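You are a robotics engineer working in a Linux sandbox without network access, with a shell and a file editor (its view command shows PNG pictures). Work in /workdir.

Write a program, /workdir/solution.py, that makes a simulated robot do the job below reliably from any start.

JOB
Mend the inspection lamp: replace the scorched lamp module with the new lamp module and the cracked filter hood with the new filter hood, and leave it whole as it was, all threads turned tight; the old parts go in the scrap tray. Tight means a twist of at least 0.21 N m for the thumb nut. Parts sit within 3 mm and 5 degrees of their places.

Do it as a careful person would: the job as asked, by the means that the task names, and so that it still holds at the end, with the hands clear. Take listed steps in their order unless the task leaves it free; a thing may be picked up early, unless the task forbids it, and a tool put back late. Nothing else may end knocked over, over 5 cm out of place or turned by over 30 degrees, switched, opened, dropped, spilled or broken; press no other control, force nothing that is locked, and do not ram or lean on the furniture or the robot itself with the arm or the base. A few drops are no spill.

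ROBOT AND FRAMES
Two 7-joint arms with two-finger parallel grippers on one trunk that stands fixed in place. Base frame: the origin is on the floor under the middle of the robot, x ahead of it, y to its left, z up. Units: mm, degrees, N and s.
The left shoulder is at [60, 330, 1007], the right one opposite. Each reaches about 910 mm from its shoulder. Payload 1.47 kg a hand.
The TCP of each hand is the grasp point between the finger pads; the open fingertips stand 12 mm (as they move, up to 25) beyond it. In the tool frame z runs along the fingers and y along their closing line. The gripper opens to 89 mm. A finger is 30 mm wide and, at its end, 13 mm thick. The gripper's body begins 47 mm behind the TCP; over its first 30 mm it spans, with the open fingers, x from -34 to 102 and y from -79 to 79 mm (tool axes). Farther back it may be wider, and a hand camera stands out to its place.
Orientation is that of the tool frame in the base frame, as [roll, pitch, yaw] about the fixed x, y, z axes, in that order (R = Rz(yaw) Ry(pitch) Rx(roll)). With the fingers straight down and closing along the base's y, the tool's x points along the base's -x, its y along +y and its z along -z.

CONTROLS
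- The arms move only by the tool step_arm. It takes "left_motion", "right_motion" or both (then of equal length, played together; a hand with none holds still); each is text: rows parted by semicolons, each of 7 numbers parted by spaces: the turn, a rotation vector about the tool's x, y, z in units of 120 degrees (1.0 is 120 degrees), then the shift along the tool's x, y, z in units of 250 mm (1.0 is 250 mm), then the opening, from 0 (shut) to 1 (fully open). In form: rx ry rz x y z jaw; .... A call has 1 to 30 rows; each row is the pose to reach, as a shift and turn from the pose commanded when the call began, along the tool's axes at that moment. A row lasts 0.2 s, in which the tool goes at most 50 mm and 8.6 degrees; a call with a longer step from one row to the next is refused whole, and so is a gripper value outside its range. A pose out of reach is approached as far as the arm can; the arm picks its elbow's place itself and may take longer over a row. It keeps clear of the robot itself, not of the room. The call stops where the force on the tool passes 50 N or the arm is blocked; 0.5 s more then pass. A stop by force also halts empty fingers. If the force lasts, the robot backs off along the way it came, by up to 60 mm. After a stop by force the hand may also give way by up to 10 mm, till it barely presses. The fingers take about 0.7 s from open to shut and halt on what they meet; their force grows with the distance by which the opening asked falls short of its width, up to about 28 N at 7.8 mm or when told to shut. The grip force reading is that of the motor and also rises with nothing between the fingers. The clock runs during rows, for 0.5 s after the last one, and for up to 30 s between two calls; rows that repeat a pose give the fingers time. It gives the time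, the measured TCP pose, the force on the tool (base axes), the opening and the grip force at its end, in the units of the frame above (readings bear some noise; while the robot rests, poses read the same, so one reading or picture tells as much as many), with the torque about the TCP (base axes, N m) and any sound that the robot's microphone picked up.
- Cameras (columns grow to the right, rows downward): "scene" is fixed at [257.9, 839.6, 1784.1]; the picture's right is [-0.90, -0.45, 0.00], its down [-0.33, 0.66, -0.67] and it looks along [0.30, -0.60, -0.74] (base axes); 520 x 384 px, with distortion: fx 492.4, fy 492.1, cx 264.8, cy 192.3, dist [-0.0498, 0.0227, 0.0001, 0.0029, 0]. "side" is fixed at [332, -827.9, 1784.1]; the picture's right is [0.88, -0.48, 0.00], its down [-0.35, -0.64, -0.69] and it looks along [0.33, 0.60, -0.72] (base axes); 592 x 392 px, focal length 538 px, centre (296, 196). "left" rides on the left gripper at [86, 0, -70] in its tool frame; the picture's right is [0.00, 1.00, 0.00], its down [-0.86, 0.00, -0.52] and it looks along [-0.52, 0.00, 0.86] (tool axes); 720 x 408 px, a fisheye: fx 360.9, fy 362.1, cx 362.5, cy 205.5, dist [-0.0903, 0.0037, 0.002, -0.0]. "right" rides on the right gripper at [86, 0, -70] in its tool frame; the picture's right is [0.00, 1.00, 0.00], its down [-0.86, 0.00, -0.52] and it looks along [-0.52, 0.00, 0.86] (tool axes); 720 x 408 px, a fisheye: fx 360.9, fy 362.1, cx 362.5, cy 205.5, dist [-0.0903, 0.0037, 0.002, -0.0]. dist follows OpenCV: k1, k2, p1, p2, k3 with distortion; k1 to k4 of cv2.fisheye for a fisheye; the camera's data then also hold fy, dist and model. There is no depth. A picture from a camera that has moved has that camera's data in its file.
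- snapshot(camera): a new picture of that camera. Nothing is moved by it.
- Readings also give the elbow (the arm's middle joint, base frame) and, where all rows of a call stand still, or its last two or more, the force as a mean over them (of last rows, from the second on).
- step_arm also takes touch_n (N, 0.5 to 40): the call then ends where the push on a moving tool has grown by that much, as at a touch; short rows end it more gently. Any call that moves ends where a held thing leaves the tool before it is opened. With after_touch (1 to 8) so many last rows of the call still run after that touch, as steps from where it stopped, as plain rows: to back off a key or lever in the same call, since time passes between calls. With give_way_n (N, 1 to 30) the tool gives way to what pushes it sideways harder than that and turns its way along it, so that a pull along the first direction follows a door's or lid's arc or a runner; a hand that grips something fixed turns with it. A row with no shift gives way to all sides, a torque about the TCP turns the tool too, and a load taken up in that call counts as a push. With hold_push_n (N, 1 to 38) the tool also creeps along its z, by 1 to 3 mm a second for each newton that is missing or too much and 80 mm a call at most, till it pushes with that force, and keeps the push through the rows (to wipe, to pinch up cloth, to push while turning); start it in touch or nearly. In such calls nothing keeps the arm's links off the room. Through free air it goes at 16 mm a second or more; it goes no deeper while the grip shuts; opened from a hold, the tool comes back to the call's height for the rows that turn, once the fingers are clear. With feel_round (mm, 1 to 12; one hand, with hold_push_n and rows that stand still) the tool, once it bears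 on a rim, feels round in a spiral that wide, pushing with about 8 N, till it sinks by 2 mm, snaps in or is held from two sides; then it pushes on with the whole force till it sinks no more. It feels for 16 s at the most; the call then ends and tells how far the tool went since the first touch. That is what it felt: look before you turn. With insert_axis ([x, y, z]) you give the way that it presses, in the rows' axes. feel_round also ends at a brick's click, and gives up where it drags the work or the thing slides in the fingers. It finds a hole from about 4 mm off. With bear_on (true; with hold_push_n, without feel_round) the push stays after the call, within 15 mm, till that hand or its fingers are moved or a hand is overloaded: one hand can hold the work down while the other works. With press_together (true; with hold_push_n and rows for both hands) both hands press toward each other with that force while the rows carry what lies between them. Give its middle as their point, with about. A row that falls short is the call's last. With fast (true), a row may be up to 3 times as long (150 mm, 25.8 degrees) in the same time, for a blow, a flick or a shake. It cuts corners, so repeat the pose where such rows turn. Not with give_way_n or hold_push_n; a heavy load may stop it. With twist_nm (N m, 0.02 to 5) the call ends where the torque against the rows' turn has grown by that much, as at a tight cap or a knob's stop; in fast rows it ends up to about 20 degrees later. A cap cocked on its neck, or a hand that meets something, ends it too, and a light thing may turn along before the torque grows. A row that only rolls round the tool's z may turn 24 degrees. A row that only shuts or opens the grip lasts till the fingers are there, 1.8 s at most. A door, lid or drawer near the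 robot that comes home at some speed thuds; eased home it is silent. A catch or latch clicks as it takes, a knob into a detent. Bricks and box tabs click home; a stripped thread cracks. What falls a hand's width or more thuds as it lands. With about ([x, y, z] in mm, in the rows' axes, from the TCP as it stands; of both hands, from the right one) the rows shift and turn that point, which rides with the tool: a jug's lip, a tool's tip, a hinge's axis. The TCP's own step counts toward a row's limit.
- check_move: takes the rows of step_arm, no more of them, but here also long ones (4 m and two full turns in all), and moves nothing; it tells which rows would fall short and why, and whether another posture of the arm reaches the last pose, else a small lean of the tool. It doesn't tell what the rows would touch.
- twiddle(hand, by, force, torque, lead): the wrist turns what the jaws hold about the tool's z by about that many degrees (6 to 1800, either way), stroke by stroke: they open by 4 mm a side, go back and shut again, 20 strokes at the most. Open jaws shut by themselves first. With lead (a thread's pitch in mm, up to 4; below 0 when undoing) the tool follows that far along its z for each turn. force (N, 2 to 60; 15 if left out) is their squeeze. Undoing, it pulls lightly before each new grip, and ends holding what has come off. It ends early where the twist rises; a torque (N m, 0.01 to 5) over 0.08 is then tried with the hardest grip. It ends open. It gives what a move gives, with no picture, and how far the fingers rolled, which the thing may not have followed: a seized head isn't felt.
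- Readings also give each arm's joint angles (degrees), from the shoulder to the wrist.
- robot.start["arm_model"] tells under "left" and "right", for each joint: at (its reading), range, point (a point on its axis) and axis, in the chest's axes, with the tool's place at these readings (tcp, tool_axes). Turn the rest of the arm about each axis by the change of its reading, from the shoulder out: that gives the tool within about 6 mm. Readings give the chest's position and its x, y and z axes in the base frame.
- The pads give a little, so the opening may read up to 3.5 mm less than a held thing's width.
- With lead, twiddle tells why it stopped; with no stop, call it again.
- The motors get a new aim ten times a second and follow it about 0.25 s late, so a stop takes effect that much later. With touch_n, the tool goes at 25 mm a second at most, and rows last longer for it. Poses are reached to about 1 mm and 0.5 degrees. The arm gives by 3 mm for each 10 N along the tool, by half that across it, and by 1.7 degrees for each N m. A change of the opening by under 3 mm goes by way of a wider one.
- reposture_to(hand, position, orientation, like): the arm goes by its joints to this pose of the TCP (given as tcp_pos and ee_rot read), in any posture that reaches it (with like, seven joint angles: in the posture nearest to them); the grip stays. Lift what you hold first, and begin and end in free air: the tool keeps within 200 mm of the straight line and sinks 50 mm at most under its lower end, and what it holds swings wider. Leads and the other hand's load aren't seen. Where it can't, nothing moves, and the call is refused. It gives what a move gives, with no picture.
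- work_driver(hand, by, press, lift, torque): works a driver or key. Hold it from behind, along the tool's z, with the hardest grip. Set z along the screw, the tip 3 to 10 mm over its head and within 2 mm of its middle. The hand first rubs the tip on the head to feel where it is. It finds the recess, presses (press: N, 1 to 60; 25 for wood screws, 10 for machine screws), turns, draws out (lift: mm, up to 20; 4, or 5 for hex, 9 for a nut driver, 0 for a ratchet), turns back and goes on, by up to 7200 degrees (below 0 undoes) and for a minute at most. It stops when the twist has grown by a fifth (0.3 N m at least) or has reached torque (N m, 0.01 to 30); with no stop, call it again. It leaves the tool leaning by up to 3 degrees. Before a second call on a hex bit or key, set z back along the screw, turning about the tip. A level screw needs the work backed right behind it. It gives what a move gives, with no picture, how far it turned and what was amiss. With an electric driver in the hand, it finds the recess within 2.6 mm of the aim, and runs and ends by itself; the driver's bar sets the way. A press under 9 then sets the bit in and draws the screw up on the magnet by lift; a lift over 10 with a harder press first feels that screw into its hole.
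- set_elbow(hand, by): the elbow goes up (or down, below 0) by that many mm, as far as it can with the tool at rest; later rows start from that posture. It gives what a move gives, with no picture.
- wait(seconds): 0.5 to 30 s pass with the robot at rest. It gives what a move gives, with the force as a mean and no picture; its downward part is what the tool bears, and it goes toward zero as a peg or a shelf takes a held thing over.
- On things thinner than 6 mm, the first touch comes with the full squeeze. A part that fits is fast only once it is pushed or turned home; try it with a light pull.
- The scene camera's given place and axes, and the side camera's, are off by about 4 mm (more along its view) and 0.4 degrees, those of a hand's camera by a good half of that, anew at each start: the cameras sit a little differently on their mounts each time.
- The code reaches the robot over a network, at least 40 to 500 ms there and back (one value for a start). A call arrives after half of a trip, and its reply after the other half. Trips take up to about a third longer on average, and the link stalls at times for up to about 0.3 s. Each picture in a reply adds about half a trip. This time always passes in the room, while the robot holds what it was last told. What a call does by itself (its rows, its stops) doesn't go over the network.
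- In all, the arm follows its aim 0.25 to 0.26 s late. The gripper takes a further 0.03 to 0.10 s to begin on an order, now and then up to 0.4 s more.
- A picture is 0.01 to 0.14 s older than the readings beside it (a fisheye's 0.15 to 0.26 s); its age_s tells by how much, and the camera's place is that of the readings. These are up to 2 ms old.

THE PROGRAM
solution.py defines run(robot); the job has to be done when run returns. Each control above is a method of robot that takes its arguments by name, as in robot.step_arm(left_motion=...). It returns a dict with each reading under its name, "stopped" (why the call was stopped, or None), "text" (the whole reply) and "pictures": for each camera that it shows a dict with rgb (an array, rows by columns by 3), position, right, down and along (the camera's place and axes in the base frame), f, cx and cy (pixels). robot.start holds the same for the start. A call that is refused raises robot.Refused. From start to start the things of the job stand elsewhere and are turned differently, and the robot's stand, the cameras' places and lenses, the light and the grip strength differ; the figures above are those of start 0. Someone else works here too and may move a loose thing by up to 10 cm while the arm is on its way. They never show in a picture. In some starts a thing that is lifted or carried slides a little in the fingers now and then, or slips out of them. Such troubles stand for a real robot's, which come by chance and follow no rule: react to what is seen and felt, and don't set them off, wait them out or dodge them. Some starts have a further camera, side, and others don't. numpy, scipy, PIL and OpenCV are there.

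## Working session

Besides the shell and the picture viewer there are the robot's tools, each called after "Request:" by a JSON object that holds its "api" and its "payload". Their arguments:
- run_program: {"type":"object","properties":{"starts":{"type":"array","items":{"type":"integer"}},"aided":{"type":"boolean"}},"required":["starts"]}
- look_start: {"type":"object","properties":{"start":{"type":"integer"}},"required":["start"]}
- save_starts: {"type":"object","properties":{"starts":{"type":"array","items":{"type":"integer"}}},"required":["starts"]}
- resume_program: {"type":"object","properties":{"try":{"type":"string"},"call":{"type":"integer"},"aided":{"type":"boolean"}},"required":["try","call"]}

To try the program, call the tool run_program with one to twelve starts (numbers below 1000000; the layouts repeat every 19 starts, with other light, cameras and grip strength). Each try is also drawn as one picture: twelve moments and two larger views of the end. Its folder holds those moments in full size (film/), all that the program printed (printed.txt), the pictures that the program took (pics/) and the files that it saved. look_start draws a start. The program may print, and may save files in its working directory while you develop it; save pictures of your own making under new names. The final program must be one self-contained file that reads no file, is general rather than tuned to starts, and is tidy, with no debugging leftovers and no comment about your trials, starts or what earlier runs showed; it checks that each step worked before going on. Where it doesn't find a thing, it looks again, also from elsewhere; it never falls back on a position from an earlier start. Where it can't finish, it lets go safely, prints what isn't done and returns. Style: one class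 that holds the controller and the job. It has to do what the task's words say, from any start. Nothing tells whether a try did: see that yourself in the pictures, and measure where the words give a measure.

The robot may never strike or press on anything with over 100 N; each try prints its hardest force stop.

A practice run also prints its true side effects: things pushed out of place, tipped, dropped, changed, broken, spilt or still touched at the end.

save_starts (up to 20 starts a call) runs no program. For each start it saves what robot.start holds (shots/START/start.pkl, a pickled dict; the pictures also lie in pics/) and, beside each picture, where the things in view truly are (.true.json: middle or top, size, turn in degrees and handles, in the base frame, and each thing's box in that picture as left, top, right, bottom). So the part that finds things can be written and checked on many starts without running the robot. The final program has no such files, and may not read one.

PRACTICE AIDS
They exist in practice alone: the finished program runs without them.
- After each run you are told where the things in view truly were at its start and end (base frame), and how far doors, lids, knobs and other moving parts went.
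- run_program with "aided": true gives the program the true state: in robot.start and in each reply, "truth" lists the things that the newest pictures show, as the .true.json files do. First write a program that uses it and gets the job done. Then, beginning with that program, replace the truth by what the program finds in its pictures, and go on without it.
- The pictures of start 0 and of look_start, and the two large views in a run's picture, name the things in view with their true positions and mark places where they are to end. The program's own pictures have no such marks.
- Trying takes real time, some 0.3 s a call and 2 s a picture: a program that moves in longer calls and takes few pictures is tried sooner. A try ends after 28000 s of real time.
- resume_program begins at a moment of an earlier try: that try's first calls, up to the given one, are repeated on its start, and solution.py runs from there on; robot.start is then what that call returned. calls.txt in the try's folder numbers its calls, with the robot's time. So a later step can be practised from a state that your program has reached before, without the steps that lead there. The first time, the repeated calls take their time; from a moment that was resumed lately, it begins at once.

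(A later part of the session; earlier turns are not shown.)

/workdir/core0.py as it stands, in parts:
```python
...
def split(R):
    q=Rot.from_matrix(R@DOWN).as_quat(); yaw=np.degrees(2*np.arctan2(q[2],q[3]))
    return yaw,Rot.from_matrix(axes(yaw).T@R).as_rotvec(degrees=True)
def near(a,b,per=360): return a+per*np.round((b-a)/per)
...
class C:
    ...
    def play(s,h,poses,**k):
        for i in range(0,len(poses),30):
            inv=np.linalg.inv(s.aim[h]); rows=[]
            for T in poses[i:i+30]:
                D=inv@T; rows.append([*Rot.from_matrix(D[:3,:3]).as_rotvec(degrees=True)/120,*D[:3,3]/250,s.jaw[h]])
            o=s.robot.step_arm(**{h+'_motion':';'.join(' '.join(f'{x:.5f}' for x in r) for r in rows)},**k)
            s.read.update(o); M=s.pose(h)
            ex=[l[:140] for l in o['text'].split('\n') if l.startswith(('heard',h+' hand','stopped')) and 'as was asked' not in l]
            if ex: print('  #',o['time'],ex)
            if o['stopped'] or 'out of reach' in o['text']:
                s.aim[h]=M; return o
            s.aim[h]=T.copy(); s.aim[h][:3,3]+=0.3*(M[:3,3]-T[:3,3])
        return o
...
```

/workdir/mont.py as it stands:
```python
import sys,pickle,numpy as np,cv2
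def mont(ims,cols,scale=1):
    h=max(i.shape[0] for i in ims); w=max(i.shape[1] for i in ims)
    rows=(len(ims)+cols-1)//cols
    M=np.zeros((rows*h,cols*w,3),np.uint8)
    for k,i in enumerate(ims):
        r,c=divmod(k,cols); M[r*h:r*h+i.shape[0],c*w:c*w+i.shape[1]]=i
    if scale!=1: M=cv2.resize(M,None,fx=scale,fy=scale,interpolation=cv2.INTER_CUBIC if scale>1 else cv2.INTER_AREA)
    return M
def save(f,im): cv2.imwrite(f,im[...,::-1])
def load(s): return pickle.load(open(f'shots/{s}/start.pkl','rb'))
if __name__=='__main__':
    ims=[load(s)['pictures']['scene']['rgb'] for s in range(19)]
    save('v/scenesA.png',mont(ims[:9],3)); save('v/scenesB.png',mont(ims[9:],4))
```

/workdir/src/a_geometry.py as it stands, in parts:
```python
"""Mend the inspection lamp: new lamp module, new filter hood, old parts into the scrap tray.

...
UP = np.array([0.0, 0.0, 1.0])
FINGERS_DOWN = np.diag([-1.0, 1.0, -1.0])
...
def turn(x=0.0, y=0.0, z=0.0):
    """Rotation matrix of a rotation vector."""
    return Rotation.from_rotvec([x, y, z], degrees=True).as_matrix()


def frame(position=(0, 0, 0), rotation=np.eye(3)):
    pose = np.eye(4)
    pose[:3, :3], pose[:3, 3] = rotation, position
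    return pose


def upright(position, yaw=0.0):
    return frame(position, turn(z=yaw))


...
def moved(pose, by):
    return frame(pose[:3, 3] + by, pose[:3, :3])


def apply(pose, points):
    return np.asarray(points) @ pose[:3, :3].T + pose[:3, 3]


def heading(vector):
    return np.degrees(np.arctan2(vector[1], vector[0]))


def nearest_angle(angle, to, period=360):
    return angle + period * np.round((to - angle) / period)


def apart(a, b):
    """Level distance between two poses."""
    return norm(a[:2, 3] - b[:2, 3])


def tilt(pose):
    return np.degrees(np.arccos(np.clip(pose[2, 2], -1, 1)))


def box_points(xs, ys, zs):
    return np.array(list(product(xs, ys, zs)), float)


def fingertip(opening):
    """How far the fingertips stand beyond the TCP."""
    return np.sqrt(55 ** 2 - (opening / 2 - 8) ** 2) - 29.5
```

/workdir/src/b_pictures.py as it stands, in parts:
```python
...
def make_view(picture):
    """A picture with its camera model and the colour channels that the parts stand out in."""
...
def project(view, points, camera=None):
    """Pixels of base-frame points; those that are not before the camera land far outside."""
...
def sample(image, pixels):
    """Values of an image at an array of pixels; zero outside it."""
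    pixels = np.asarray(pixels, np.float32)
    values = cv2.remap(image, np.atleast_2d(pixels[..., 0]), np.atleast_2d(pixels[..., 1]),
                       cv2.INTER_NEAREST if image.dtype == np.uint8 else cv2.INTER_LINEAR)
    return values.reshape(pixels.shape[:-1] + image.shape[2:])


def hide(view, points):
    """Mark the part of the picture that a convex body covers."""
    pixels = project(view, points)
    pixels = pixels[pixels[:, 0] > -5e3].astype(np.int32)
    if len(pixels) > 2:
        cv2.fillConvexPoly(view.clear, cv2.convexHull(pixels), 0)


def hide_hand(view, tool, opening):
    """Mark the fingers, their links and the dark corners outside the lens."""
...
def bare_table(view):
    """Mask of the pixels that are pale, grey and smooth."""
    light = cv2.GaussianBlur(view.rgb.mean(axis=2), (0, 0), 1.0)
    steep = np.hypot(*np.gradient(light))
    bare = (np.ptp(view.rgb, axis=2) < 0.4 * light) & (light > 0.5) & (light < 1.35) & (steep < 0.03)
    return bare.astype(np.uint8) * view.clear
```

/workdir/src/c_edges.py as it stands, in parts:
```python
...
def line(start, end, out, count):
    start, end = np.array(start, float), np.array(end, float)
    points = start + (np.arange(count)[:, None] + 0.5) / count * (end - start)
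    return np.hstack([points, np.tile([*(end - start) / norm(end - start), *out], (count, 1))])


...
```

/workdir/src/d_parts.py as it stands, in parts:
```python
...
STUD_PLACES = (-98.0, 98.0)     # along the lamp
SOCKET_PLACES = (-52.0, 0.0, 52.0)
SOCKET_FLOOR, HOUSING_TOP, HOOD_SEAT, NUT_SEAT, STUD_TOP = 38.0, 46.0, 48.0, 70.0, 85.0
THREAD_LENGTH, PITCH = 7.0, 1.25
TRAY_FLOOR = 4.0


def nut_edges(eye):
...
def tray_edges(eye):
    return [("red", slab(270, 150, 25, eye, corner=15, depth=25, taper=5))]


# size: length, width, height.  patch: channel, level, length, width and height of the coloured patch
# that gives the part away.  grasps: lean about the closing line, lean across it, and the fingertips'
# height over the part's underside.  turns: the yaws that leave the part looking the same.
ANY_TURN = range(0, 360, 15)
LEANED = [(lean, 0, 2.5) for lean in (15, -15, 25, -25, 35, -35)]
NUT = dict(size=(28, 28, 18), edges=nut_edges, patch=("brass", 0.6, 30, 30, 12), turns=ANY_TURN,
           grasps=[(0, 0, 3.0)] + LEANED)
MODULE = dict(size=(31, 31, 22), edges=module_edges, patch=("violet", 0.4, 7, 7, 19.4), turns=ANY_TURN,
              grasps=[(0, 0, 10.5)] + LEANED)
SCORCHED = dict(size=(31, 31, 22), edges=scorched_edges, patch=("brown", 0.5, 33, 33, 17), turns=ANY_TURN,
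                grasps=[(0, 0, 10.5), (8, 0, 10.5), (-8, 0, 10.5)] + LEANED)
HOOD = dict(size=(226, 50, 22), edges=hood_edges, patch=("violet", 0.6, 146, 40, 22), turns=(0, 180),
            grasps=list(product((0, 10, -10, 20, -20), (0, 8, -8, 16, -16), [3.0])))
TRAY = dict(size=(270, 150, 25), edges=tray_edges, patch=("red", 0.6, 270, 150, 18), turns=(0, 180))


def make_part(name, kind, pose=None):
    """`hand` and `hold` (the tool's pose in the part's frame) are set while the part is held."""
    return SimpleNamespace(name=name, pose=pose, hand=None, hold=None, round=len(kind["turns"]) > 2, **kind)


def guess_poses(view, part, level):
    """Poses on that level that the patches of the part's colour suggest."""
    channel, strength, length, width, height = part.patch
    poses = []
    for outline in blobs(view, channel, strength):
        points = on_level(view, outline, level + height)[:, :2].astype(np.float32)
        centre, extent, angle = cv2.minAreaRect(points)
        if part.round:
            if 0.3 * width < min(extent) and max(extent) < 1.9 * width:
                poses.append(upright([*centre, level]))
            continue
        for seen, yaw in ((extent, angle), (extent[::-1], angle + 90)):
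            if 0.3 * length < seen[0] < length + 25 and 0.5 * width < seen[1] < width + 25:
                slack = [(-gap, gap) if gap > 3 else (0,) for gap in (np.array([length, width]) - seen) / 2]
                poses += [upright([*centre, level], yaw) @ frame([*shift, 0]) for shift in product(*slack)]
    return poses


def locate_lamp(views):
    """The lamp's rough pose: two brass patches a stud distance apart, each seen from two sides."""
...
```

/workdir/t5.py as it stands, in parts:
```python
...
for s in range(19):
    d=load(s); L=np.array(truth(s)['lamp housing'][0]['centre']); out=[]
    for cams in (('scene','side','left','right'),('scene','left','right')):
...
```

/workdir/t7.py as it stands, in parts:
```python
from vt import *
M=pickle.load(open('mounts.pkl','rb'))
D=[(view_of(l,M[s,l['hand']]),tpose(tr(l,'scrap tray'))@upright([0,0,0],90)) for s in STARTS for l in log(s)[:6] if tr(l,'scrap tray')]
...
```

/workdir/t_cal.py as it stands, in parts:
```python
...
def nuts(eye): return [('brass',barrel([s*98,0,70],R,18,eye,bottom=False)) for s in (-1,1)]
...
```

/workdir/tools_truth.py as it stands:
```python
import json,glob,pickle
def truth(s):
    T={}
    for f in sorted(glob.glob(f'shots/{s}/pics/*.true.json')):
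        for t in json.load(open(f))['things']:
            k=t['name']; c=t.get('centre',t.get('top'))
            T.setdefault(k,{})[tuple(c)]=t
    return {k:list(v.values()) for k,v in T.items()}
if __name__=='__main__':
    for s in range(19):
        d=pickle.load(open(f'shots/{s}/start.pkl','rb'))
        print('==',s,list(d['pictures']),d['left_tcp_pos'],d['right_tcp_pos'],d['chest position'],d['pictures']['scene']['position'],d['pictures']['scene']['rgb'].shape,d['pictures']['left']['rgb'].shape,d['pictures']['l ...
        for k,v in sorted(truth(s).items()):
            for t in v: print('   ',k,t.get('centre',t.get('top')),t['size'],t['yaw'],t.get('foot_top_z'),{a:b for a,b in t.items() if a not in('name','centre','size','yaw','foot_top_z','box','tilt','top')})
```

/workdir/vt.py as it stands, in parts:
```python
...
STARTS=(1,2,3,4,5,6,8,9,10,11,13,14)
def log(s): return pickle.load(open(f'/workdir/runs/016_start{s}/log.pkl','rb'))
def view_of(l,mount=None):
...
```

View /workdir/v/a.png

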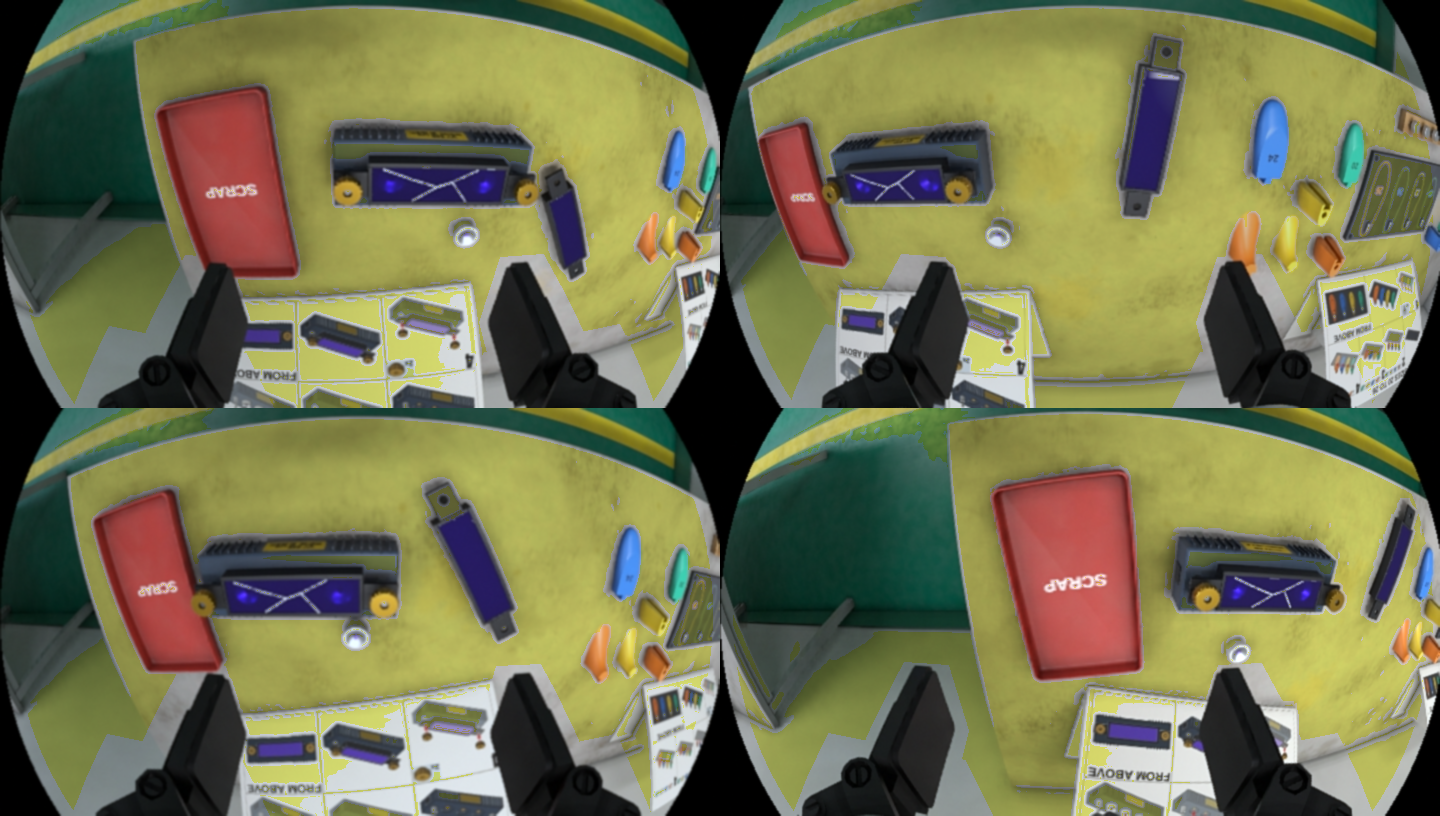

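```bash
cd /workdir; python3 - <<'E'
s=open('src/d_parts.py').read()
s=s.replace("depth=25, taper=5","depth=25, taper=4")
a=s.index('# size: length'); b=s.index('def guess_poses')
s=s[:a]+'''# size: length, width, height.
# patch: channel, level, length, width and height of the coloured patch that gives the part away.
# least: the share of its edge points that must be found.
# play: how far it may be from where the fingers took it (three shifts, three turns).
# grasps: lean about the closing line, lean across it, and the fingertips' height over its underside.
LEANED = [(lean, 0, 2.5) for lean in (15, -15, 25, -25, 35, -35)]
NUT = dict(size=(28, 28, 18), edges=nut_edges, patch=("brass", 0.6, 30, 30, 12), least=0.45,
           play=(0.5, 0.5, 1, 0, 0, 0), grasps=[(0, 0, 3.0)] + LEANED)
MODULE = dict(size=(31, 31, 22), edges=module_edges, patch=("violet", 0.4, 7, 7, 19.4), least=0.33,
              play=(0.1, 0.5, 2, 0, 0, 0), grasps=[(0, 0, 10.5)] + LEANED)
SCORCHED = dict(size=(31, 31, 22), edges=scorched_edges, patch=("brown", 0.5, 33, 33, 17), least=0.33,
                play=(0.1, 0.5, 2, 0, 0, 0), grasps=[(0, 0, 10.5), (8, 0, 10.5), (-8, 0, 10.5)] + LEANED)
HOOD = dict(size=(226, 50, 22), edges=hood_edges, patch=("violet", 0.6, 146, 40, 22), least=0.6,
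            play=(3, 1, 2, 0.5, 3, 1), grasps=list(product((0, 10, -10, 20, -20), (0, 8, -8, 16, -16), [3.0])))
TRAY = dict(size=(270, 150, 25), edges=tray_edges, patch=("red", 0.6, 270, 150, 18), least=0.5)


def make_part(name, kind, pose=None, seat=None):
    """`seat` is the part's place in the lamp while it is fitted there.

    `hand` and `hold` (the tool's pose in the part's frame) are set while the part is held.
    """
    return SimpleNamespace(name=name, pose=pose, seat=seat, hand=None, hold=None,
                           round=kind["size"][0] == kind["size"][1], **kind)


def grasp(part, lean, side_lean, tip_height):
    """The tool's pose in the part's frame, closing across the part's middle."""
    width = part.size[1]
    rotation = FINGERS_DOWN @ turn(side_lean, lean)
    tips = box_points((-15, 15), (-width / 2 - 4, width / 2 + 4), [6]) @ rotation.T
    return frame((tip_height - tips[:, 2].min()) * UP, rotation) @ frame([0, 0, 6 - fingertip(width)])


def hand_points(width):
    """Points on the outside of the hand (tool frame), from gripping that width to letting it go."""
    half, end = width / 2, fingertip(width)
    fingers = [box_points((-15, -5, 5, 15), side * np.array([half + 2, half + GAP + thickness]), [end - back])
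               for side in (-1, 1) for back, thickness in ((0, 13), (15, 14), (30, 20), (45, 26))]
    palm = box_points(np.linspace(-34, 34, 6), np.linspace(-79, 79, 13), [-47])
    camera = box_points(np.linspace(46, 102, 5), np.linspace(-45, 45, 8), [-47])
    return np.vstack(fingers + [palm, camera])


def body_points(part):
    """Points along the outline of a part's underside and top."""
    length, width, height = part.size
    if part.round:
        return np.vstack([arc(z * UP, width / 2)[::3, :3] for z in (0, height)])
    return box_points(np.linspace(-length / 2, length / 2, 17), (-width / 2, width / 2), (0, height))


'''+s[b:]
s=s.replace("TRAY_FLOOR = 4.0\n","TRAY_FLOOR = 4.0\nGAP = 7.0                       # between an open finger and the part\n")
open('src/d_parts.py','w').write(s)
s=open('src/a_geometry.py').read()
s=s.replace('''def apart(a, b):''','''def tool_axes(yaw, lean=0.0):
    """Fingers down; at yaw 0 the camera is on the robot's side, and a lean raises it."""
    return turn(z=yaw) @ FINGERS_DOWN @ turn(y=lean)


def yaw_and_lean(tool):
    """A tool pose's yaw, and the rotation vector of what is left."""
    _, _, z, w = Rotation.from_matrix(tool[:3, :3] @ FINGERS_DOWN).as_quat()
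    yaw = np.degrees(2 * np.arctan2(z, w))
    return yaw, Rotation.from_matrix(tool_axes(yaw).T @ tool[:3, :3]).as_rotvec(degrees=True)


def apart(a, b):''')
open('src/a_geometry.py','w').write(s)
E
cat > src/e_robot.py <<'E'

# ---------------------------------------------------------------- the robot and its job

SIDES = {"left": 1, "right": -1}
SHOULDER = (60.0, 330.0, 0.0)   # in the chest's axes, for the left arm
WRIST_BACK, WRIST_ASIDE = 246.8, 76.0
WORK_REACH, FULL_REACH = 638.0, 643.0    # from the shoulder to the wrist
FULL_OPENING = 89.0
TRAVEL_HEIGHT, SURVEY_HEIGHT = 150.0, 330.0    # of the TCP over the table
STROKE = (30.0, 300.0)          # wrist angles between which a nut is turned
TIGHT = 0.21                    # N m
MAP_CELL, MAP_SIZE = 4.0, 301
TRIES = 12


class LampRepair:
    """Controls the robot and does the job."""

    def __init__(self, robot):
        self.robot = robot
        self.reading = dict(robot.start)
        chest = frame(self.reading["chest position"], np.transpose(self.reading["chest axes"]))
        self.shoulder = {hand: apply(chest, np.multiply(SHOULDER, (1, side, 1))) for hand, side in SIDES.items()}
        self.aim = {hand: self.tool(hand) for hand in SIDES}
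        self.opening = {hand: FULL_OPENING for hand in SIDES}
        self.mount = {hand: np.eye(4) for hand in SIDES}
        self.heard = ""
        self.lamp = make_part("lamp", dict(size=(230, 80, HOUSING_TOP), edges=self.lamp_edges, least=0.35))
        self.tray = make_part("scrap tray", TRAY)
        self.nuts = [make_part("thumb nut", NUT, seat=np.array([x, 0, NUT_SEAT])) for x in STUD_PLACES]
        self.old_hood = make_part("cracked hood", HOOD, seat=HOOD_SEAT * UP)
        self.new_hood = make_part("new hood", HOOD)
        self.old_module = make_part("scorched module", SCORCHED)
        self.new_module = make_part("new module", MODULE)
        self.parts = [*self.nuts, self.old_hood, self.new_hood, self.old_module, self.new_module]
        self.socket = None
        self.bare = None
        self.map_corner = None

    @property
    def table(self):
        return self.lamp.pose[2, 3]

    # ------------------------------------------------------------ moving

    def tool(self, hand):
        """The measured pose of a hand."""
        rotation = Rotation.from_euler("xyz", self.reading[f"{hand}_ee_rot"], degrees=True)
        return frame(self.reading[f"{hand}_tcp_pos"], rotation.as_matrix())

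    def stretch(self, hand, tool):
        """How far the wrist is from the shoulder at this pose."""
        along = tool[:3, 2]
        back = tool[:3, 3] - WRIST_BACK * along - self.shoulder[hand]
        return np.hypot(norm(back - (back @ along) * along) - WRIST_ASIDE, back @ along)

    def reachable(self, hand, tool):
        """The pose, drawn toward the shoulder as far as the arm needs it."""
        for _ in range(8):
            back = (self.shoulder[hand] - tool[:3, 3]) * (1, 1, 0)
            tool = moved(tool, max(0.0, self.stretch(hand, tool) - FULL_REACH) * back / norm(back))
        return tool

    def yaw_at(self, hand, position, wrist):
        """The tool's yaw at a wrist angle, which counts from the arm's own direction."""
        return heading(position - self.shoulder[hand]) + SIDES[hand] * wrist

    def play(self, hand, poses, **options):
        """Go through the poses, one to a row. False if the hand was stopped on the way."""
        for first in range(0, len(poses), 30):
            steps = [inv(self.aim[hand]) @ pose for pose in poses[first:first + 30]]
            rows = [[*Rotation.from_matrix(step[:3, :3]).as_rotvec(degrees=True) / 120, *step[:3, 3] / 250,
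                     self.opening[hand] / FULL_OPENING] for step in steps]
            motion = ";".join(" ".join(f"{value:.5f}" for value in row) for row in rows)
            reply = self.robot.step_arm(**{f"{hand}_motion": motion}, **options)
            self.reading.update(reply)
            self.heard += "".join(line for line in reply["text"].splitlines() if line.startswith("heard"))
            asked, measured = self.aim[hand] @ steps[-1], self.tool(hand)
            if reply["stopped"] or "out of reach" in reply["text"] or "hold_push_n" in options:
                self.aim[hand] = measured
                return not reply["stopped"] and "out of reach" not in reply["text"]
            self.aim[hand] = moved(asked, 0.3 * (measured - asked)[:3, 3])
        return True

    def move(self, hand, target, step=30.0, rest=0, **options):
        """Go straight to a pose, turning the way that the wrist allows, and rest there some rows."""
        start = self.aim[hand]
        (yaw_from, lean_from), (yaw_to, lean_to) = yaw_and_lean(start), yaw_and_lean(target)
        wrist = 180 + self.reading[f"{hand}_joint angles"][6]
        yaw_from = nearest_angle(yaw_from, self.yaw_at(hand, start[:3, 3], wrist))
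        yaw_to = nearest_angle(yaw_to, self.yaw_at(hand, target[:3, 3], 160))
        shift = (target - start)[:3, 3]
        count = int(max(norm(shift) / step, np.hypot(yaw_to - yaw_from, norm(lean_to - lean_from)) / 8)) + 1
        poses = [self.reachable(hand, frame(start[:3, 3] + u * shift, tool_axes(yaw_from + u * (yaw_to - yaw_from))
                                            @ turn(*(lean_from + u * (lean_to - lean_from)))))
                 for u in np.arange(1, count + 1) / count]
        return self.play(hand, poses + poses[-1:] * rest, **options)

    def shift(self, hand, by, **options):
        return self.move(hand, moved(self.aim[hand], by), **options)

    def grip(self, hand, opening):
        self.opening[hand] = opening
        self.play(hand, [self.aim[hand]])

    def rise(self, hand):
        """Go straight up to where the hand and its load clear the lamp."""
        missing = self.table + TRAVEL_HEIGHT - self.aim[hand][2, 3] if self.lamp.pose is not None else 0
        return missing < 3 or self.shift(hand, missing * UP, step=20)

    def park(self, hand):
        """Take a hand out of the way, to its own side."""
        pose = frame(self.shoulder[hand] + (290, 120 * SIDES[hand], 50), tool_axes(30 * SIDES[hand]))
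        if apart(pose, self.aim[hand]) > 20:
            self.rise(hand)
            self.move(hand, pose)

    def travel(self, hand, tool):
        """Go over the top of things to a place above this pose, with the other hand out of the way."""
        self.park("left" if hand == "right" else "right")
        above = moved(tool, max(0.0, self.table + TRAVEL_HEIGHT - tool[2, 3]) * UP)
        return self.rise(hand) and self.move(hand, above, rest=1)

    def roll(self, hand, axis, angle, step, lead=0.0, **options):
        """Turn the hand about an upright axis, rising by the lead for each turn to the left."""
        start, count = self.aim[hand], int(np.ceil(abs(angle) / step))
        poses = [upright(axis + lead * a / 360 * UP, a) @ frame(-axis) @ start
                 for a in angle * np.arange(1, count + 1) / count]
        return self.play(hand, poses, **options)

    # ------------------------------------------------------------ seeing

    def look(self, hand, masked=True):
        """A view from a hand's camera; as a rule without the fingers and what they hold."""
        view = make_view(self.robot.snapshot(camera=hand)["pictures"][hand])
        view.camera = view.camera @ self.mount[hand]
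        if masked:
            hide_hand(view, self.tool(hand), self.reading[f"{hand}_width"])
            for part in self.parts:
                if part.hand == hand:
                    hide(view, apply(self.tool(hand) @ inv(part.hold), body_points(part) * 1.08))
        return view

    def look_at(self, hand, point, rotation, place):
        """A view with the point at that place in the tool's frame, or as near as the arm can."""
        self.travel(hand, frame(point - rotation @ place, rotation))
        return self.look(hand)

    def survey(self, hand, spots):
        """Views from high over these spots."""
        self.opening[hand] = FULL_OPENING
        return [self.look_at(hand, np.array([x, y, self.table]), tool_axes(0), (-90, 0, SURVEY_HEIGHT))
                for x, y in spots]

    def on_show(self):
        """The parts that can be seen in the lamp."""
        fitted = [part for part in self.parts if part.seat is not None]
        covered = any(not part.round for part in fitted)
        return [part for part in fitted if not covered or part.seat[2] > SOCKET_FLOOR]

    def lamp_edges(self, eye):
        """The edge model of the lamp as it stands: its fitted parts and its bare studs."""
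        pieces = [(part.edges, part.seat) for part in self.on_show()]
        pieces += [(stud_edges, np.array([x, 0, 0])) for x, nut in zip(STUD_PLACES, self.nuts) if nut.seat is None]
        return [(channel, rows + np.pad(place, (0, 6))) for edges, place in pieces for channel, rows in edges(eye - place)]

    def put_down(self, part, pose):
        """Note a part's pose; what the lamp or the tray carries goes along with it."""
        for other in self.parts:
            if part is self.lamp and other.seat is not None:
                other.pose = pose @ frame(other.seat)
            elif part is self.tray and part.pose is not None and other.hand is None and self.in_tray(other):
                other.pose = pose @ inv(part.pose) @ other.pose
        part.pose = pose

    def over(self, thing, pose, margin=0.0):
        """Whether a pose lies over the lamp or the tray."""
        if thing.pose is None or pose is None:
            return False
        return np.all(np.abs((inv(thing.pose) @ pose)[:2, 3]) < np.divide(thing.size[:2], 2) + margin)

    def in_tray(self, part):
        return self.over(self.tray, part.pose, -10) and part.pose[2, 3] < self.table + TRAY_FLOOR + 25

    def guesses(self, view, part, level):
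        """Poses that a view suggests for the part, turned as like the last known one as may be."""
        if part is self.lamp:
            poses = [upright(pose[:3, 3], heading((part.pose if piece.round else pose)[:, 0]))
                     for piece in self.on_show() for pose in guess_poses(view, piece, level + piece.seat[2])]
        else:
            poses = guess_poses(view, part, level)
        last = 0.0 if part.pose is None else heading(part.pose[:, 0])
        poses = [upright(pose[:3, 3], last if part.round else nearest_angle(heading(pose[:, 0]), last, 180))
                 for pose in poses]
        if part is self.lamp:
            poses = [pose @ frame(-piece.seat) for pose in poses for piece in self.on_show()
                     if abs(pose[2, 3] - piece.seat[2] - level) < 1]
        return poses

    def track(self, views, part, rise=0.0):
        """Measure a part that is about where it was; `rise` is the doubt about its height."""
        starts = [part.pose] + [frame(pose[:3, 3], part.pose[:3, :3])
                                for pose in self.guesses(views[0], part, part.pose[2, 3])
                                if 1.5 < apart(pose, part.pose) < 15]
        freedom = (3, 3, rise, 0, 0, 0) if part.round else (3, 3, rise, 0, rise / 2, 3)
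        found = max((fit(views, part.edges, start, freedom) for start in starts), key=lambda f: f.count)
        if found.share < part.least or found.count < 15:
            return False
        self.put_down(part, found.pose)
        return True

    def identify(self, views, part):
        """Find a part anywhere in the views: two of them must agree, and it must rest on something."""
        loose = part in self.parts
        levels = (0, SOCKET_FLOOR + 4, NUT_SEAT) if loose and part.pose is not None else (0,)
        sights = [(view, pose) for view in views for level in levels
                  for pose in self.guesses(view, part, self.table + level)
                  if level == 0 or self.over(self.lamp, pose, 10)]
        twins = [other for other in self.parts
                 if other is not part and other.edges is part.edges and other.pose is not None]
        freedom = (6, 6, 10, 0, 0, 0) if part.round else (6, 6, 10, 3, 3, 5) if loose else (6, 6, 0, 0, 0, 5)
        matches = []
        for (first, pose), (second, other) in combinations(sights, 2):
            if (first is second or norm((pose - other)[:3, 3]) > 14
                    or any(norm((pose - known.pose)[:3, 3]) < 14 for known in matches)):
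                continue
            found = fit([first, second], part.edges, pose, freedom, reach=8)
            height = found.pose[2, 3] - self.table
            rests = (-5 < height < 6 or self.over(self.tray, found.pose, 10) and 0 < height < 30
                     or self.over(self.lamp, found.pose, 10) and 0 < height < STUD_TOP + 5)
            if (rests and found.share > part.least + 0.05 and found.doubt < 2.5
                    and all(apart(found.pose, twin.pose) > 20 for twin in twins)):
                matches.append(found)
        if not matches:
            return False
        best = min(matches, key=lambda f: -f.share if part.pose is None else apart(f.pose, part.pose))
        if abs(best.pose[2, 3] - self.table) < 6 and tilt(best.pose) < 3:
            floor = TRAY_FLOOR if loose and self.over(self.tray, best.pose) else 0.0
            best.pose = upright([*best.pose[:2, 3], self.table + floor], heading(best.pose[:, 0]))
        self.put_down(part, best.pose)
        return True

    def search(self, part):
        """Look for a part where it was last seen, then all over the table."""
        x, y = (self.lamp if part.pose is None else part).pose[:2, 3]
        hand = min(SIDES, key=lambda hand: norm(self.shoulder[hand][:2] - (x, y)))
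        rounds = [(hand, [(x, y - 60), (x, y + 60)]), (hand, [(x + 70, y + 60), (x + 70, y - 60)])]
        x, y = self.lamp.pose[:2, 3]
        for ahead, hand in product((0, 110, -90), sorted(SIDES, key=lambda other: other != hand)):
            rounds.append((hand, [(x + ahead, y + SIDES[hand] * aside) for aside in (0, 130, 260)]))
        for hand, spots in rounds:
            views = self.survey(hand, spots)
            if part is not self.lamp and not self.track(views, self.lamp):
                self.identify(views, self.lamp)
            if self.identify(views, part):
                return
        raise RuntimeError(f"the {part.name} is nowhere to be seen")

    def find_lamp(self):
        """Find the lamp in the first pictures, or else by looking about with both hands."""
        views = [make_view(picture) for picture in self.robot.start["pictures"].values()]
        for ahead, inward_by in product((360, 460, 260), (170, 40)):
            pose = locate_lamp(views)
            if pose is not None:
                return self.put_down(self.lamp, pose)
            views = views[:4]
            for hand, side in SIDES.items():
                self.move(hand, frame(self.shoulder[hand] + (ahead, -side * inward_by, 90), tool_axes(0)), rest=1)
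                views.append(self.look(hand))
        raise RuntimeError("the lamp is nowhere to be seen")

    def calibrate(self, hand):
        """Survey this hand's side, and measure its camera's mount and the lamp in one fit."""
        x, y = self.lamp.pose[:2, 3]
        survey = self.survey(hand, [(x, y + SIDES[hand] * aside) for aside in (230, 80)])
        found = fit(survey, self.lamp.edges, self.lamp.pose, (15, 15, 15, 0, 0, 4), reach=14)
        self.put_down(self.lamp, found.pose)
        nut = min(self.nuts, key=lambda nut: norm(nut.pose[:2, 3] - self.shoulder[hand][:2]))
        top = apply(nut.pose, nut.size[2] * UP)
        close = [self.look_at(hand, top, tool_axes(self.yaw_at(hand, top, wrist), lean), (0, 0, 75))
                 for wrist, lean in ((30, 30), (30, 0), (120, 0), (210, -20), (210, 0), (300, 0))]
        found = fit(survey + close, self.lamp.edges, self.lamp.pose, (9, 9, 9, 0, 0, 3), reach=7,
                    mount_freedom=(2, 2, 3, 0.25, 0.25, 0.25))
        if found.share < 0.55:
            raise RuntimeError(f"the {hand} camera does not show the lamp as expected")
        self.mount[hand] = found.mount
        self.put_down(self.lamp, found.pose)
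        for view in survey + close:
            view.camera = view.camera @ found.mount
        return survey

    def map_table(self, views):
        """Note where these views show bare table."""
        self.map_corner = self.lamp.pose[:3, 3] - MAP_CELL * (MAP_SIZE // 2) * np.array([1, 1, 0])
        cells = MAP_CELL * np.arange(MAP_SIZE)
        points = self.map_corner + box_points(cells, cells, [0])
        self.bare = np.any([sample(bare_table(view), project(view, points).reshape(MAP_SIZE, MAP_SIZE, 2))
                            for view in views], axis=0).astype(np.uint8)

    def map_cells(self, points):
        return tuple(np.clip(np.round((points - self.map_corner)[:, :2] / MAP_CELL), 0, MAP_SIZE - 1).astype(int).T)

    # ------------------------------------------------------------ planning

    def obstacles(self, ignoring):
        """The known things as upright prisms: x, y, yaw, half length, half width, rounding, top."""
        things = [(self.lamp.pose, *self.lamp.size[:2], 0, HOUSING_TOP)]
        things += [(self.lamp.pose @ frame([x, 0, 0]), 0, 0, 8, STUD_TOP) for x in STUD_PLACES]
        length, width, height = self.tray.size
        for side in (-1, 1):
            things.append((self.tray.pose @ frame([side * (length / 2 - 3.5), 0, 0]), 7, width, 0, height))
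            things.append((self.tray.pose @ frame([0, side * (width / 2 - 3.5), 0]), length, 7, 0, height))
        for part in self.parts:
            if part is not ignoring and part.pose is not None:
                length, width, height = part.size
                things.append((part.pose, *((0, 0, width / 2) if part.round else (length, width, 0)), height))
        return np.array([(*pose[:2, 3], np.radians(heading(pose[:, 0])), length / 2, width / 2, rounding,
                          pose[2, 3] + height) for pose, length, width, rounding, height in things])

    @staticmethod
    def clearances(points, obstacles):
        """The least distance from the points to each obstacle."""
        x, y, yaw, half_length, half_width, rounding, top = obstacles.T[:, :, None]
        dx, dy = points[:, 0] - x, points[:, 1] - y
        along = np.maximum(np.abs(dx * np.cos(yaw) + dy * np.sin(yaw)) - half_length, 0)
        across = np.maximum(np.abs(dy * np.cos(yaw) - dx * np.sin(yaw)) - half_width, 0)
        return np.hypot(np.maximum(np.hypot(along, across) - rounding, 0), np.maximum(points[:, 2] - top, 0)).min(axis=1)

    def best_place(self, hand, part, hold, places):
        """Of these poses of the part and their like-looking turns, the easiest for the hand, with its cost."""
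        obstacles, points = self.obstacles(part), hand_points(part.size[1])
        turns = [upright((0, 0, 0), yaw) for yaw in range(0, 360, 15 if part.round else 180)]
        best = np.inf, None
        for rank, place in enumerate(places):
            for pose in (place @ turned for turned in turns):
                tool = pose @ hold
                stretch = self.stretch(hand, tool)
                if stretch > WORK_REACH:
                    continue
                wrist = nearest_angle(SIDES[hand] * (heading(-tool[:, 0]) - self.yaw_at(hand, tool[:3, 3], 0)), 160)
                cost = 0.2 * rank + max(0, stretch - 600) / 10 + abs(wrist - 60) / 30 + 6 * (not 10 < wrist < 330)
                if cost < best[0]:
                    room = self.clearances(apply(tool, points), obstacles)
                    cost += np.maximum(15 - room, 0).sum() if room.min() > 1.5 else np.inf
                    best = min(best, (cost, pose), key=lambda option: option[0])
        return best

    def plan(self, part, pose, places, grasps):
        """The hand, the turned pose and the grasp that best take the part from the pose to one of the places."""
        best_cost, best = np.inf, None
        for (lean, side_lean, tip_height), hand in product(grasps, SIDES):
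            cost = 0.7 * abs(lean) + 1.5 * abs(side_lean)
            if cost < best_cost:
                to_take, turned = self.best_place(hand, part, grasp(part, lean, side_lean, tip_height), [pose])
                cost += to_take
            if cost < best_cost:
                cost += self.best_place(hand, part, grasp(part, lean, 0, tip_height), places)[0]
            if cost < best_cost:
                best_cost, best = cost, (hand, turned, (lean, side_lean, tip_height))
        return best

    def has_room(self, part, pose, margin):
        return self.clearances(apply(pose, body_points(part)), self.obstacles(part)).min() > margin

    @staticmethod
    def footprint(part, margin):
        """Points that cover the part's underside and a margin around it."""
        length, width = np.divide(part.size[:2], 2) + margin
        points = box_points(np.arange(-length, length, 3), np.arange(-width, width, 3), [0])
        return points[norm(points, axis=1) < width] if part.round else points

    def table_places(self, part, near, fits=lambda pose: True, count=20):
        """Free places on the table, no farther from the robot than the lamp, the nearest first."""
        footprint = self.footprint(part, 30)
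        spots = self.lamp.pose[:3, 3] + box_points(np.arange(-260, 41, 20), np.arange(-440, 441, 20), [0])
        places = []
        for spot, yaw in product(sorted(spots, key=lambda spot: norm(spot[:2] - near[:2, 3])),
                                 [0] if part.round else (90, 45, 135, 0)):
            pose = upright(spot, yaw)
            if (self.bare[self.map_cells(apply(pose, footprint))].mean() > 0.995 and self.has_room(part, pose, 30)
                    and not self.over(self.tray, pose) and fits(pose)):
                places.append(pose)
                if len(places) == count:
                    break
        return places

    def tray_places(self, part):
        """Places in the tray that leave room for the other old part."""
        spots = product((0, -30, 30, -60, 60, -90, 90), (-39, 39, 0)) if part.round else ((0, -16), (0, 16))
        places = [self.tray.pose @ frame([x, y, TRAY_FLOOR]) for x, y in spots]
        return [pose for pose in places if self.has_room(part, pose, 8)]

    # ------------------------------------------------------------ picking and placing

    def gripping(self, hand, part):
        return -4.5 < self.reading[f"{hand}_width"] - part.size[1] < 2.5

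    def let_go(self, part):
        """Open the fingers and go up; the part is taken to stay where the hand had it."""
        hand = part.hand
        part.pose, part.hand = self.tool(hand) @ inv(part.hold), None
        self.grip(hand, part.size[1] + 2 * GAP)
        self.rise(hand)

    def still_held(self, part):
        """Check by the fingers and the camera that the part is in the hand, and note how it sits there."""
        hand = part.hand
        if self.gripping(hand, part):
            view, expected = self.look(hand, masked=False), self.tool(hand) @ inv(part.hold)
            found = max((fit([view], part.edges, moved(expected, -slide * UP), part.play, reach=3)
                         for slide in (0, 3, 6, 9, 12)), key=lambda f: f.count)
            if found.share > part.least:
                part.hold = inv(found.pose) @ self.tool(hand)
            return True
        print(f"the {part.name} has slipped out of the {hand} hand")
        self.let_go(part)
        self.search(part)
        return False

    def close_on(self, hand, part, hold):
        """Come down over a part, following it by eye, and shut the fingers on it."""
        self.opening[hand] = part.size[1] + 2 * GAP
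        self.travel(hand, part.pose @ hold)
        for height in (part.size[2] + 8, 0.0, None):
            before = part.pose
            if not self.track([self.look(hand)], part) or apart(before, part.pose) > (8 if height else 3):
                break
            if height is None:
                self.move(hand, part.pose @ hold, step=2)
                self.grip(hand, 0.0)
                if self.gripping(hand, part):
                    return True
                self.grip(hand, part.size[1] + 2 * GAP)
            elif not self.move(hand, moved(part.pose @ hold, height * UP), step=10 if height else 3, rest=1, touch_n=5):
                break
        print(f"the {part.name} is not where it was")
        self.rise(hand)
        self.search(part)
        return False

    def take(self, part, hand, hold):
        """Note that the shut fingers have the part, centred between them, and lift it."""
        in_hand = inv(self.tool(hand)) @ part.pose
        part.hand, part.hold = hand, inv(frame(in_hand[:3, 3] * (1, 0, 1), hold[:3, :3].T))
        snapped_in = part.seat is not None and part.seat[2] == SOCKET_FLOOR
        if self.shift(hand, 24 * UP, step=2.5, touch_n=20 if snapped_in else 8):
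            self.rise(hand)
        elif self.gripping(hand, part):
            print(f"the {part.name} does not come free")
            self.move(hand, part.pose @ part.hold, step=2, touch_n=5)
            self.let_go(part)
            return False
        part.seat = None
        return self.still_held(part)

    def fetch(self, part, places):
        """Pick a part up so that it can go to one of the places; if no grasp does that, move it nearer."""
        choice = self.plan(part, part.pose, places, part.grasps)
        if choice is None:
            stops = self.table_places(part, frame((part.pose + places[0])[:3, 3] / 2), lambda pose: self.plan(
                part, pose, places, [g for g in part.grasps if g[1] == 0 and (g[0] == 0 or not part.round)]))
            choice = self.plan(part, part.pose, stops, part.grasps)
            if choice is None:
                raise RuntimeError(f"no hand can take the {part.name} to its place")
        else:
            stops = None
        hand, part.pose, (lean, side_lean, tip_height) = choice
        if not (self.close_on(hand, part, grasp(part, lean, side_lean, tip_height))
                and self.take(part, hand, grasp(part, lean, 0, tip_height))):
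            return False
        if stops:
            self.lay_on_table(part, stops)
        return not stops

    def carry(self, part, places):
        """Carry the held part over the easiest of the places and give that place; None if that fails."""
        _, place = self.best_place(part.hand, part, part.hold, places)
        if place is None:
            return None
        self.travel(part.hand, place @ part.hold)
        return place if self.still_held(part) else None

    def lower(self, part, place, entry):
        """Lower the held part till it touches; `entry` is the height at which it may first meet something.

        Gives how far over the place it is then, or None if it was lost.
        """
        hand = part.hand
        free = self.move(hand, moved(place @ part.hold, (entry + 12) * UP), step=10, rest=1, touch_n=6)
        if not self.still_held(part):
            return None
        if free:
            self.move(hand, moved(place @ part.hold, (entry + 4) * UP), step=4, touch_n=5)
            self.move(hand, moved(place @ part.hold, -4 * UP), step=1.2, touch_n=4)
        return (self.tool(hand) @ inv(part.hold))[2, 3] - place[2, 3]

    def release(self, part, place):
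        """Let the part go and see that it has come to rest at the place."""
        hand = part.hand
        self.let_go(part)
        part.pose = place
        self.play(hand, [self.aim[hand]])
        if self.track([self.look(hand)], part):
            return True
        self.search(part)
        return False

    def lay_on_table(self, part, places):
        """Lay the held part on one of these places, after a last look that it is bare."""
        while places and part.hand:
            place = self.carry(part, places)
            if place is None:
                return False
            view = self.look(part.hand)
            pixels = project(view, apply(place, self.footprint(part, 22)))
            if (sample(view.clear, pixels) > sample(bare_table(view), pixels)).mean() < 0.02:
                height = self.lower(part, place, 0)
                if height is not None and abs(height) < 3.5:
                    return self.release(part, place)
            places = [other for other in places if apart(other, place) > 45]
        return False

    def lay_in_tray(self, part):
        place = self.carry(part, self.tray_places(part))
        if place is None:
            return False
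        if not self.track([self.look(part.hand)], self.tray) or not self.over(self.tray, place, -15):
            self.lay_on_table(part, self.table_places(part, place))
            self.search(self.tray)
            return False
        place = self.carry(part, self.tray_places(part))
        height = None if place is None else self.lower(part, place, 0)
        return height is not None and height < 5 and self.release(part, place)

    def bring(self, part, places, deliver, done):
        """Fetch and deliver a part until that is done, whatever goes wrong on the way."""
        for _ in range(TRIES):
            if done():
                return
            if part.hand or self.fetch(part, places()):
                if not deliver() and part.hand:
                    self.lay_on_table(part, self.table_places(part, self.aim[part.hand]))
        if not done():
            raise RuntimeError(f"the {part.name} could not be brought to its place")

    # ------------------------------------------------------------ the lamp

    def measure_lamp(self, part, place):
        """Measure the lamp with the hand that holds the part, looking past it from beside the lamp."""
        hand, rotation = part.hand, (place @ part.hold)[:3, :3]
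        toward_robot = -np.sign(rotation[0, 1])
        point = apply(self.lamp.pose, HOUSING_TOP * UP)
        views = [self.look_at(hand, point, rotation, (ahead, -toward_robot * 95, 135)) for ahead in (45, -5)]
        return self.track(views, self.lamp)

    def find_scorched(self):
        """See which of the three modules in the open lamp is the scorched one."""
        hand = min(SIDES, key=lambda hand: norm(self.shoulder[hand][:2] - self.lamp.pose[:2, 3]))
        self.opening[hand] = FULL_OPENING
        seats = [np.array([x, 0, SOCKET_FLOOR]) for x in SOCKET_PLACES]
        for ahead in (20, 60, -10):
            view = self.look_at(hand, apply(self.lamp.pose, HOUSING_TOP * UP), tool_axes(0), (ahead, 0, 140))
            tops = [apply(self.lamp.pose, arc(seat + 21 * UP, 9)[:, :3]) for seat in seats]
            light = [np.median(sample(view.rgb, project(view, top))) for top in tops]
            dullest, *sound = np.argsort(light)
            if light[dullest] < 0.6 * light[sound[0]]:
                self.socket = self.old_module.seat = seats[dullest]
                self.parts += [make_part("sound module", MODULE, seat=seats[k]) for k in sound]
                self.put_down(self.lamp, self.lamp.pose)
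                self.track([view], self.lamp)
                return
            self.search(self.lamp)
        raise RuntimeError("no module looks scorched")

    def stud_grip(self, hand, axis, wrist):
        """The tool's pose for gripping a nut whose underside's middle is at `axis`."""
        return upright(axis, self.yaw_at(hand, axis, wrist)) @ grasp(self.nuts[0], *NUT["grasps"][0])

    def unscrew(self, nut):
        """Turn a nut off its stud, stroke by stroke, and end with it in the hand."""
        hand = min(SIDES, key=lambda hand: norm(self.shoulder[hand][:2] - nut.pose[:2, 3]))
        first, last = STROKE[::SIDES[hand]]
        self.opening[hand] = nut.size[1] + 2 * GAP
        for _ in range(3):
            top = apply(nut.pose, nut.size[2] * UP)
            views = [self.look_at(hand, top, tool_axes(self.yaw_at(hand, top, wrist)), (0, 0, 60))
                     for wrist in ((first + last) / 2 + (last - first) / 6, first)]
            if self.track(views, self.lamp) and self.track(views, nut) and self.move(
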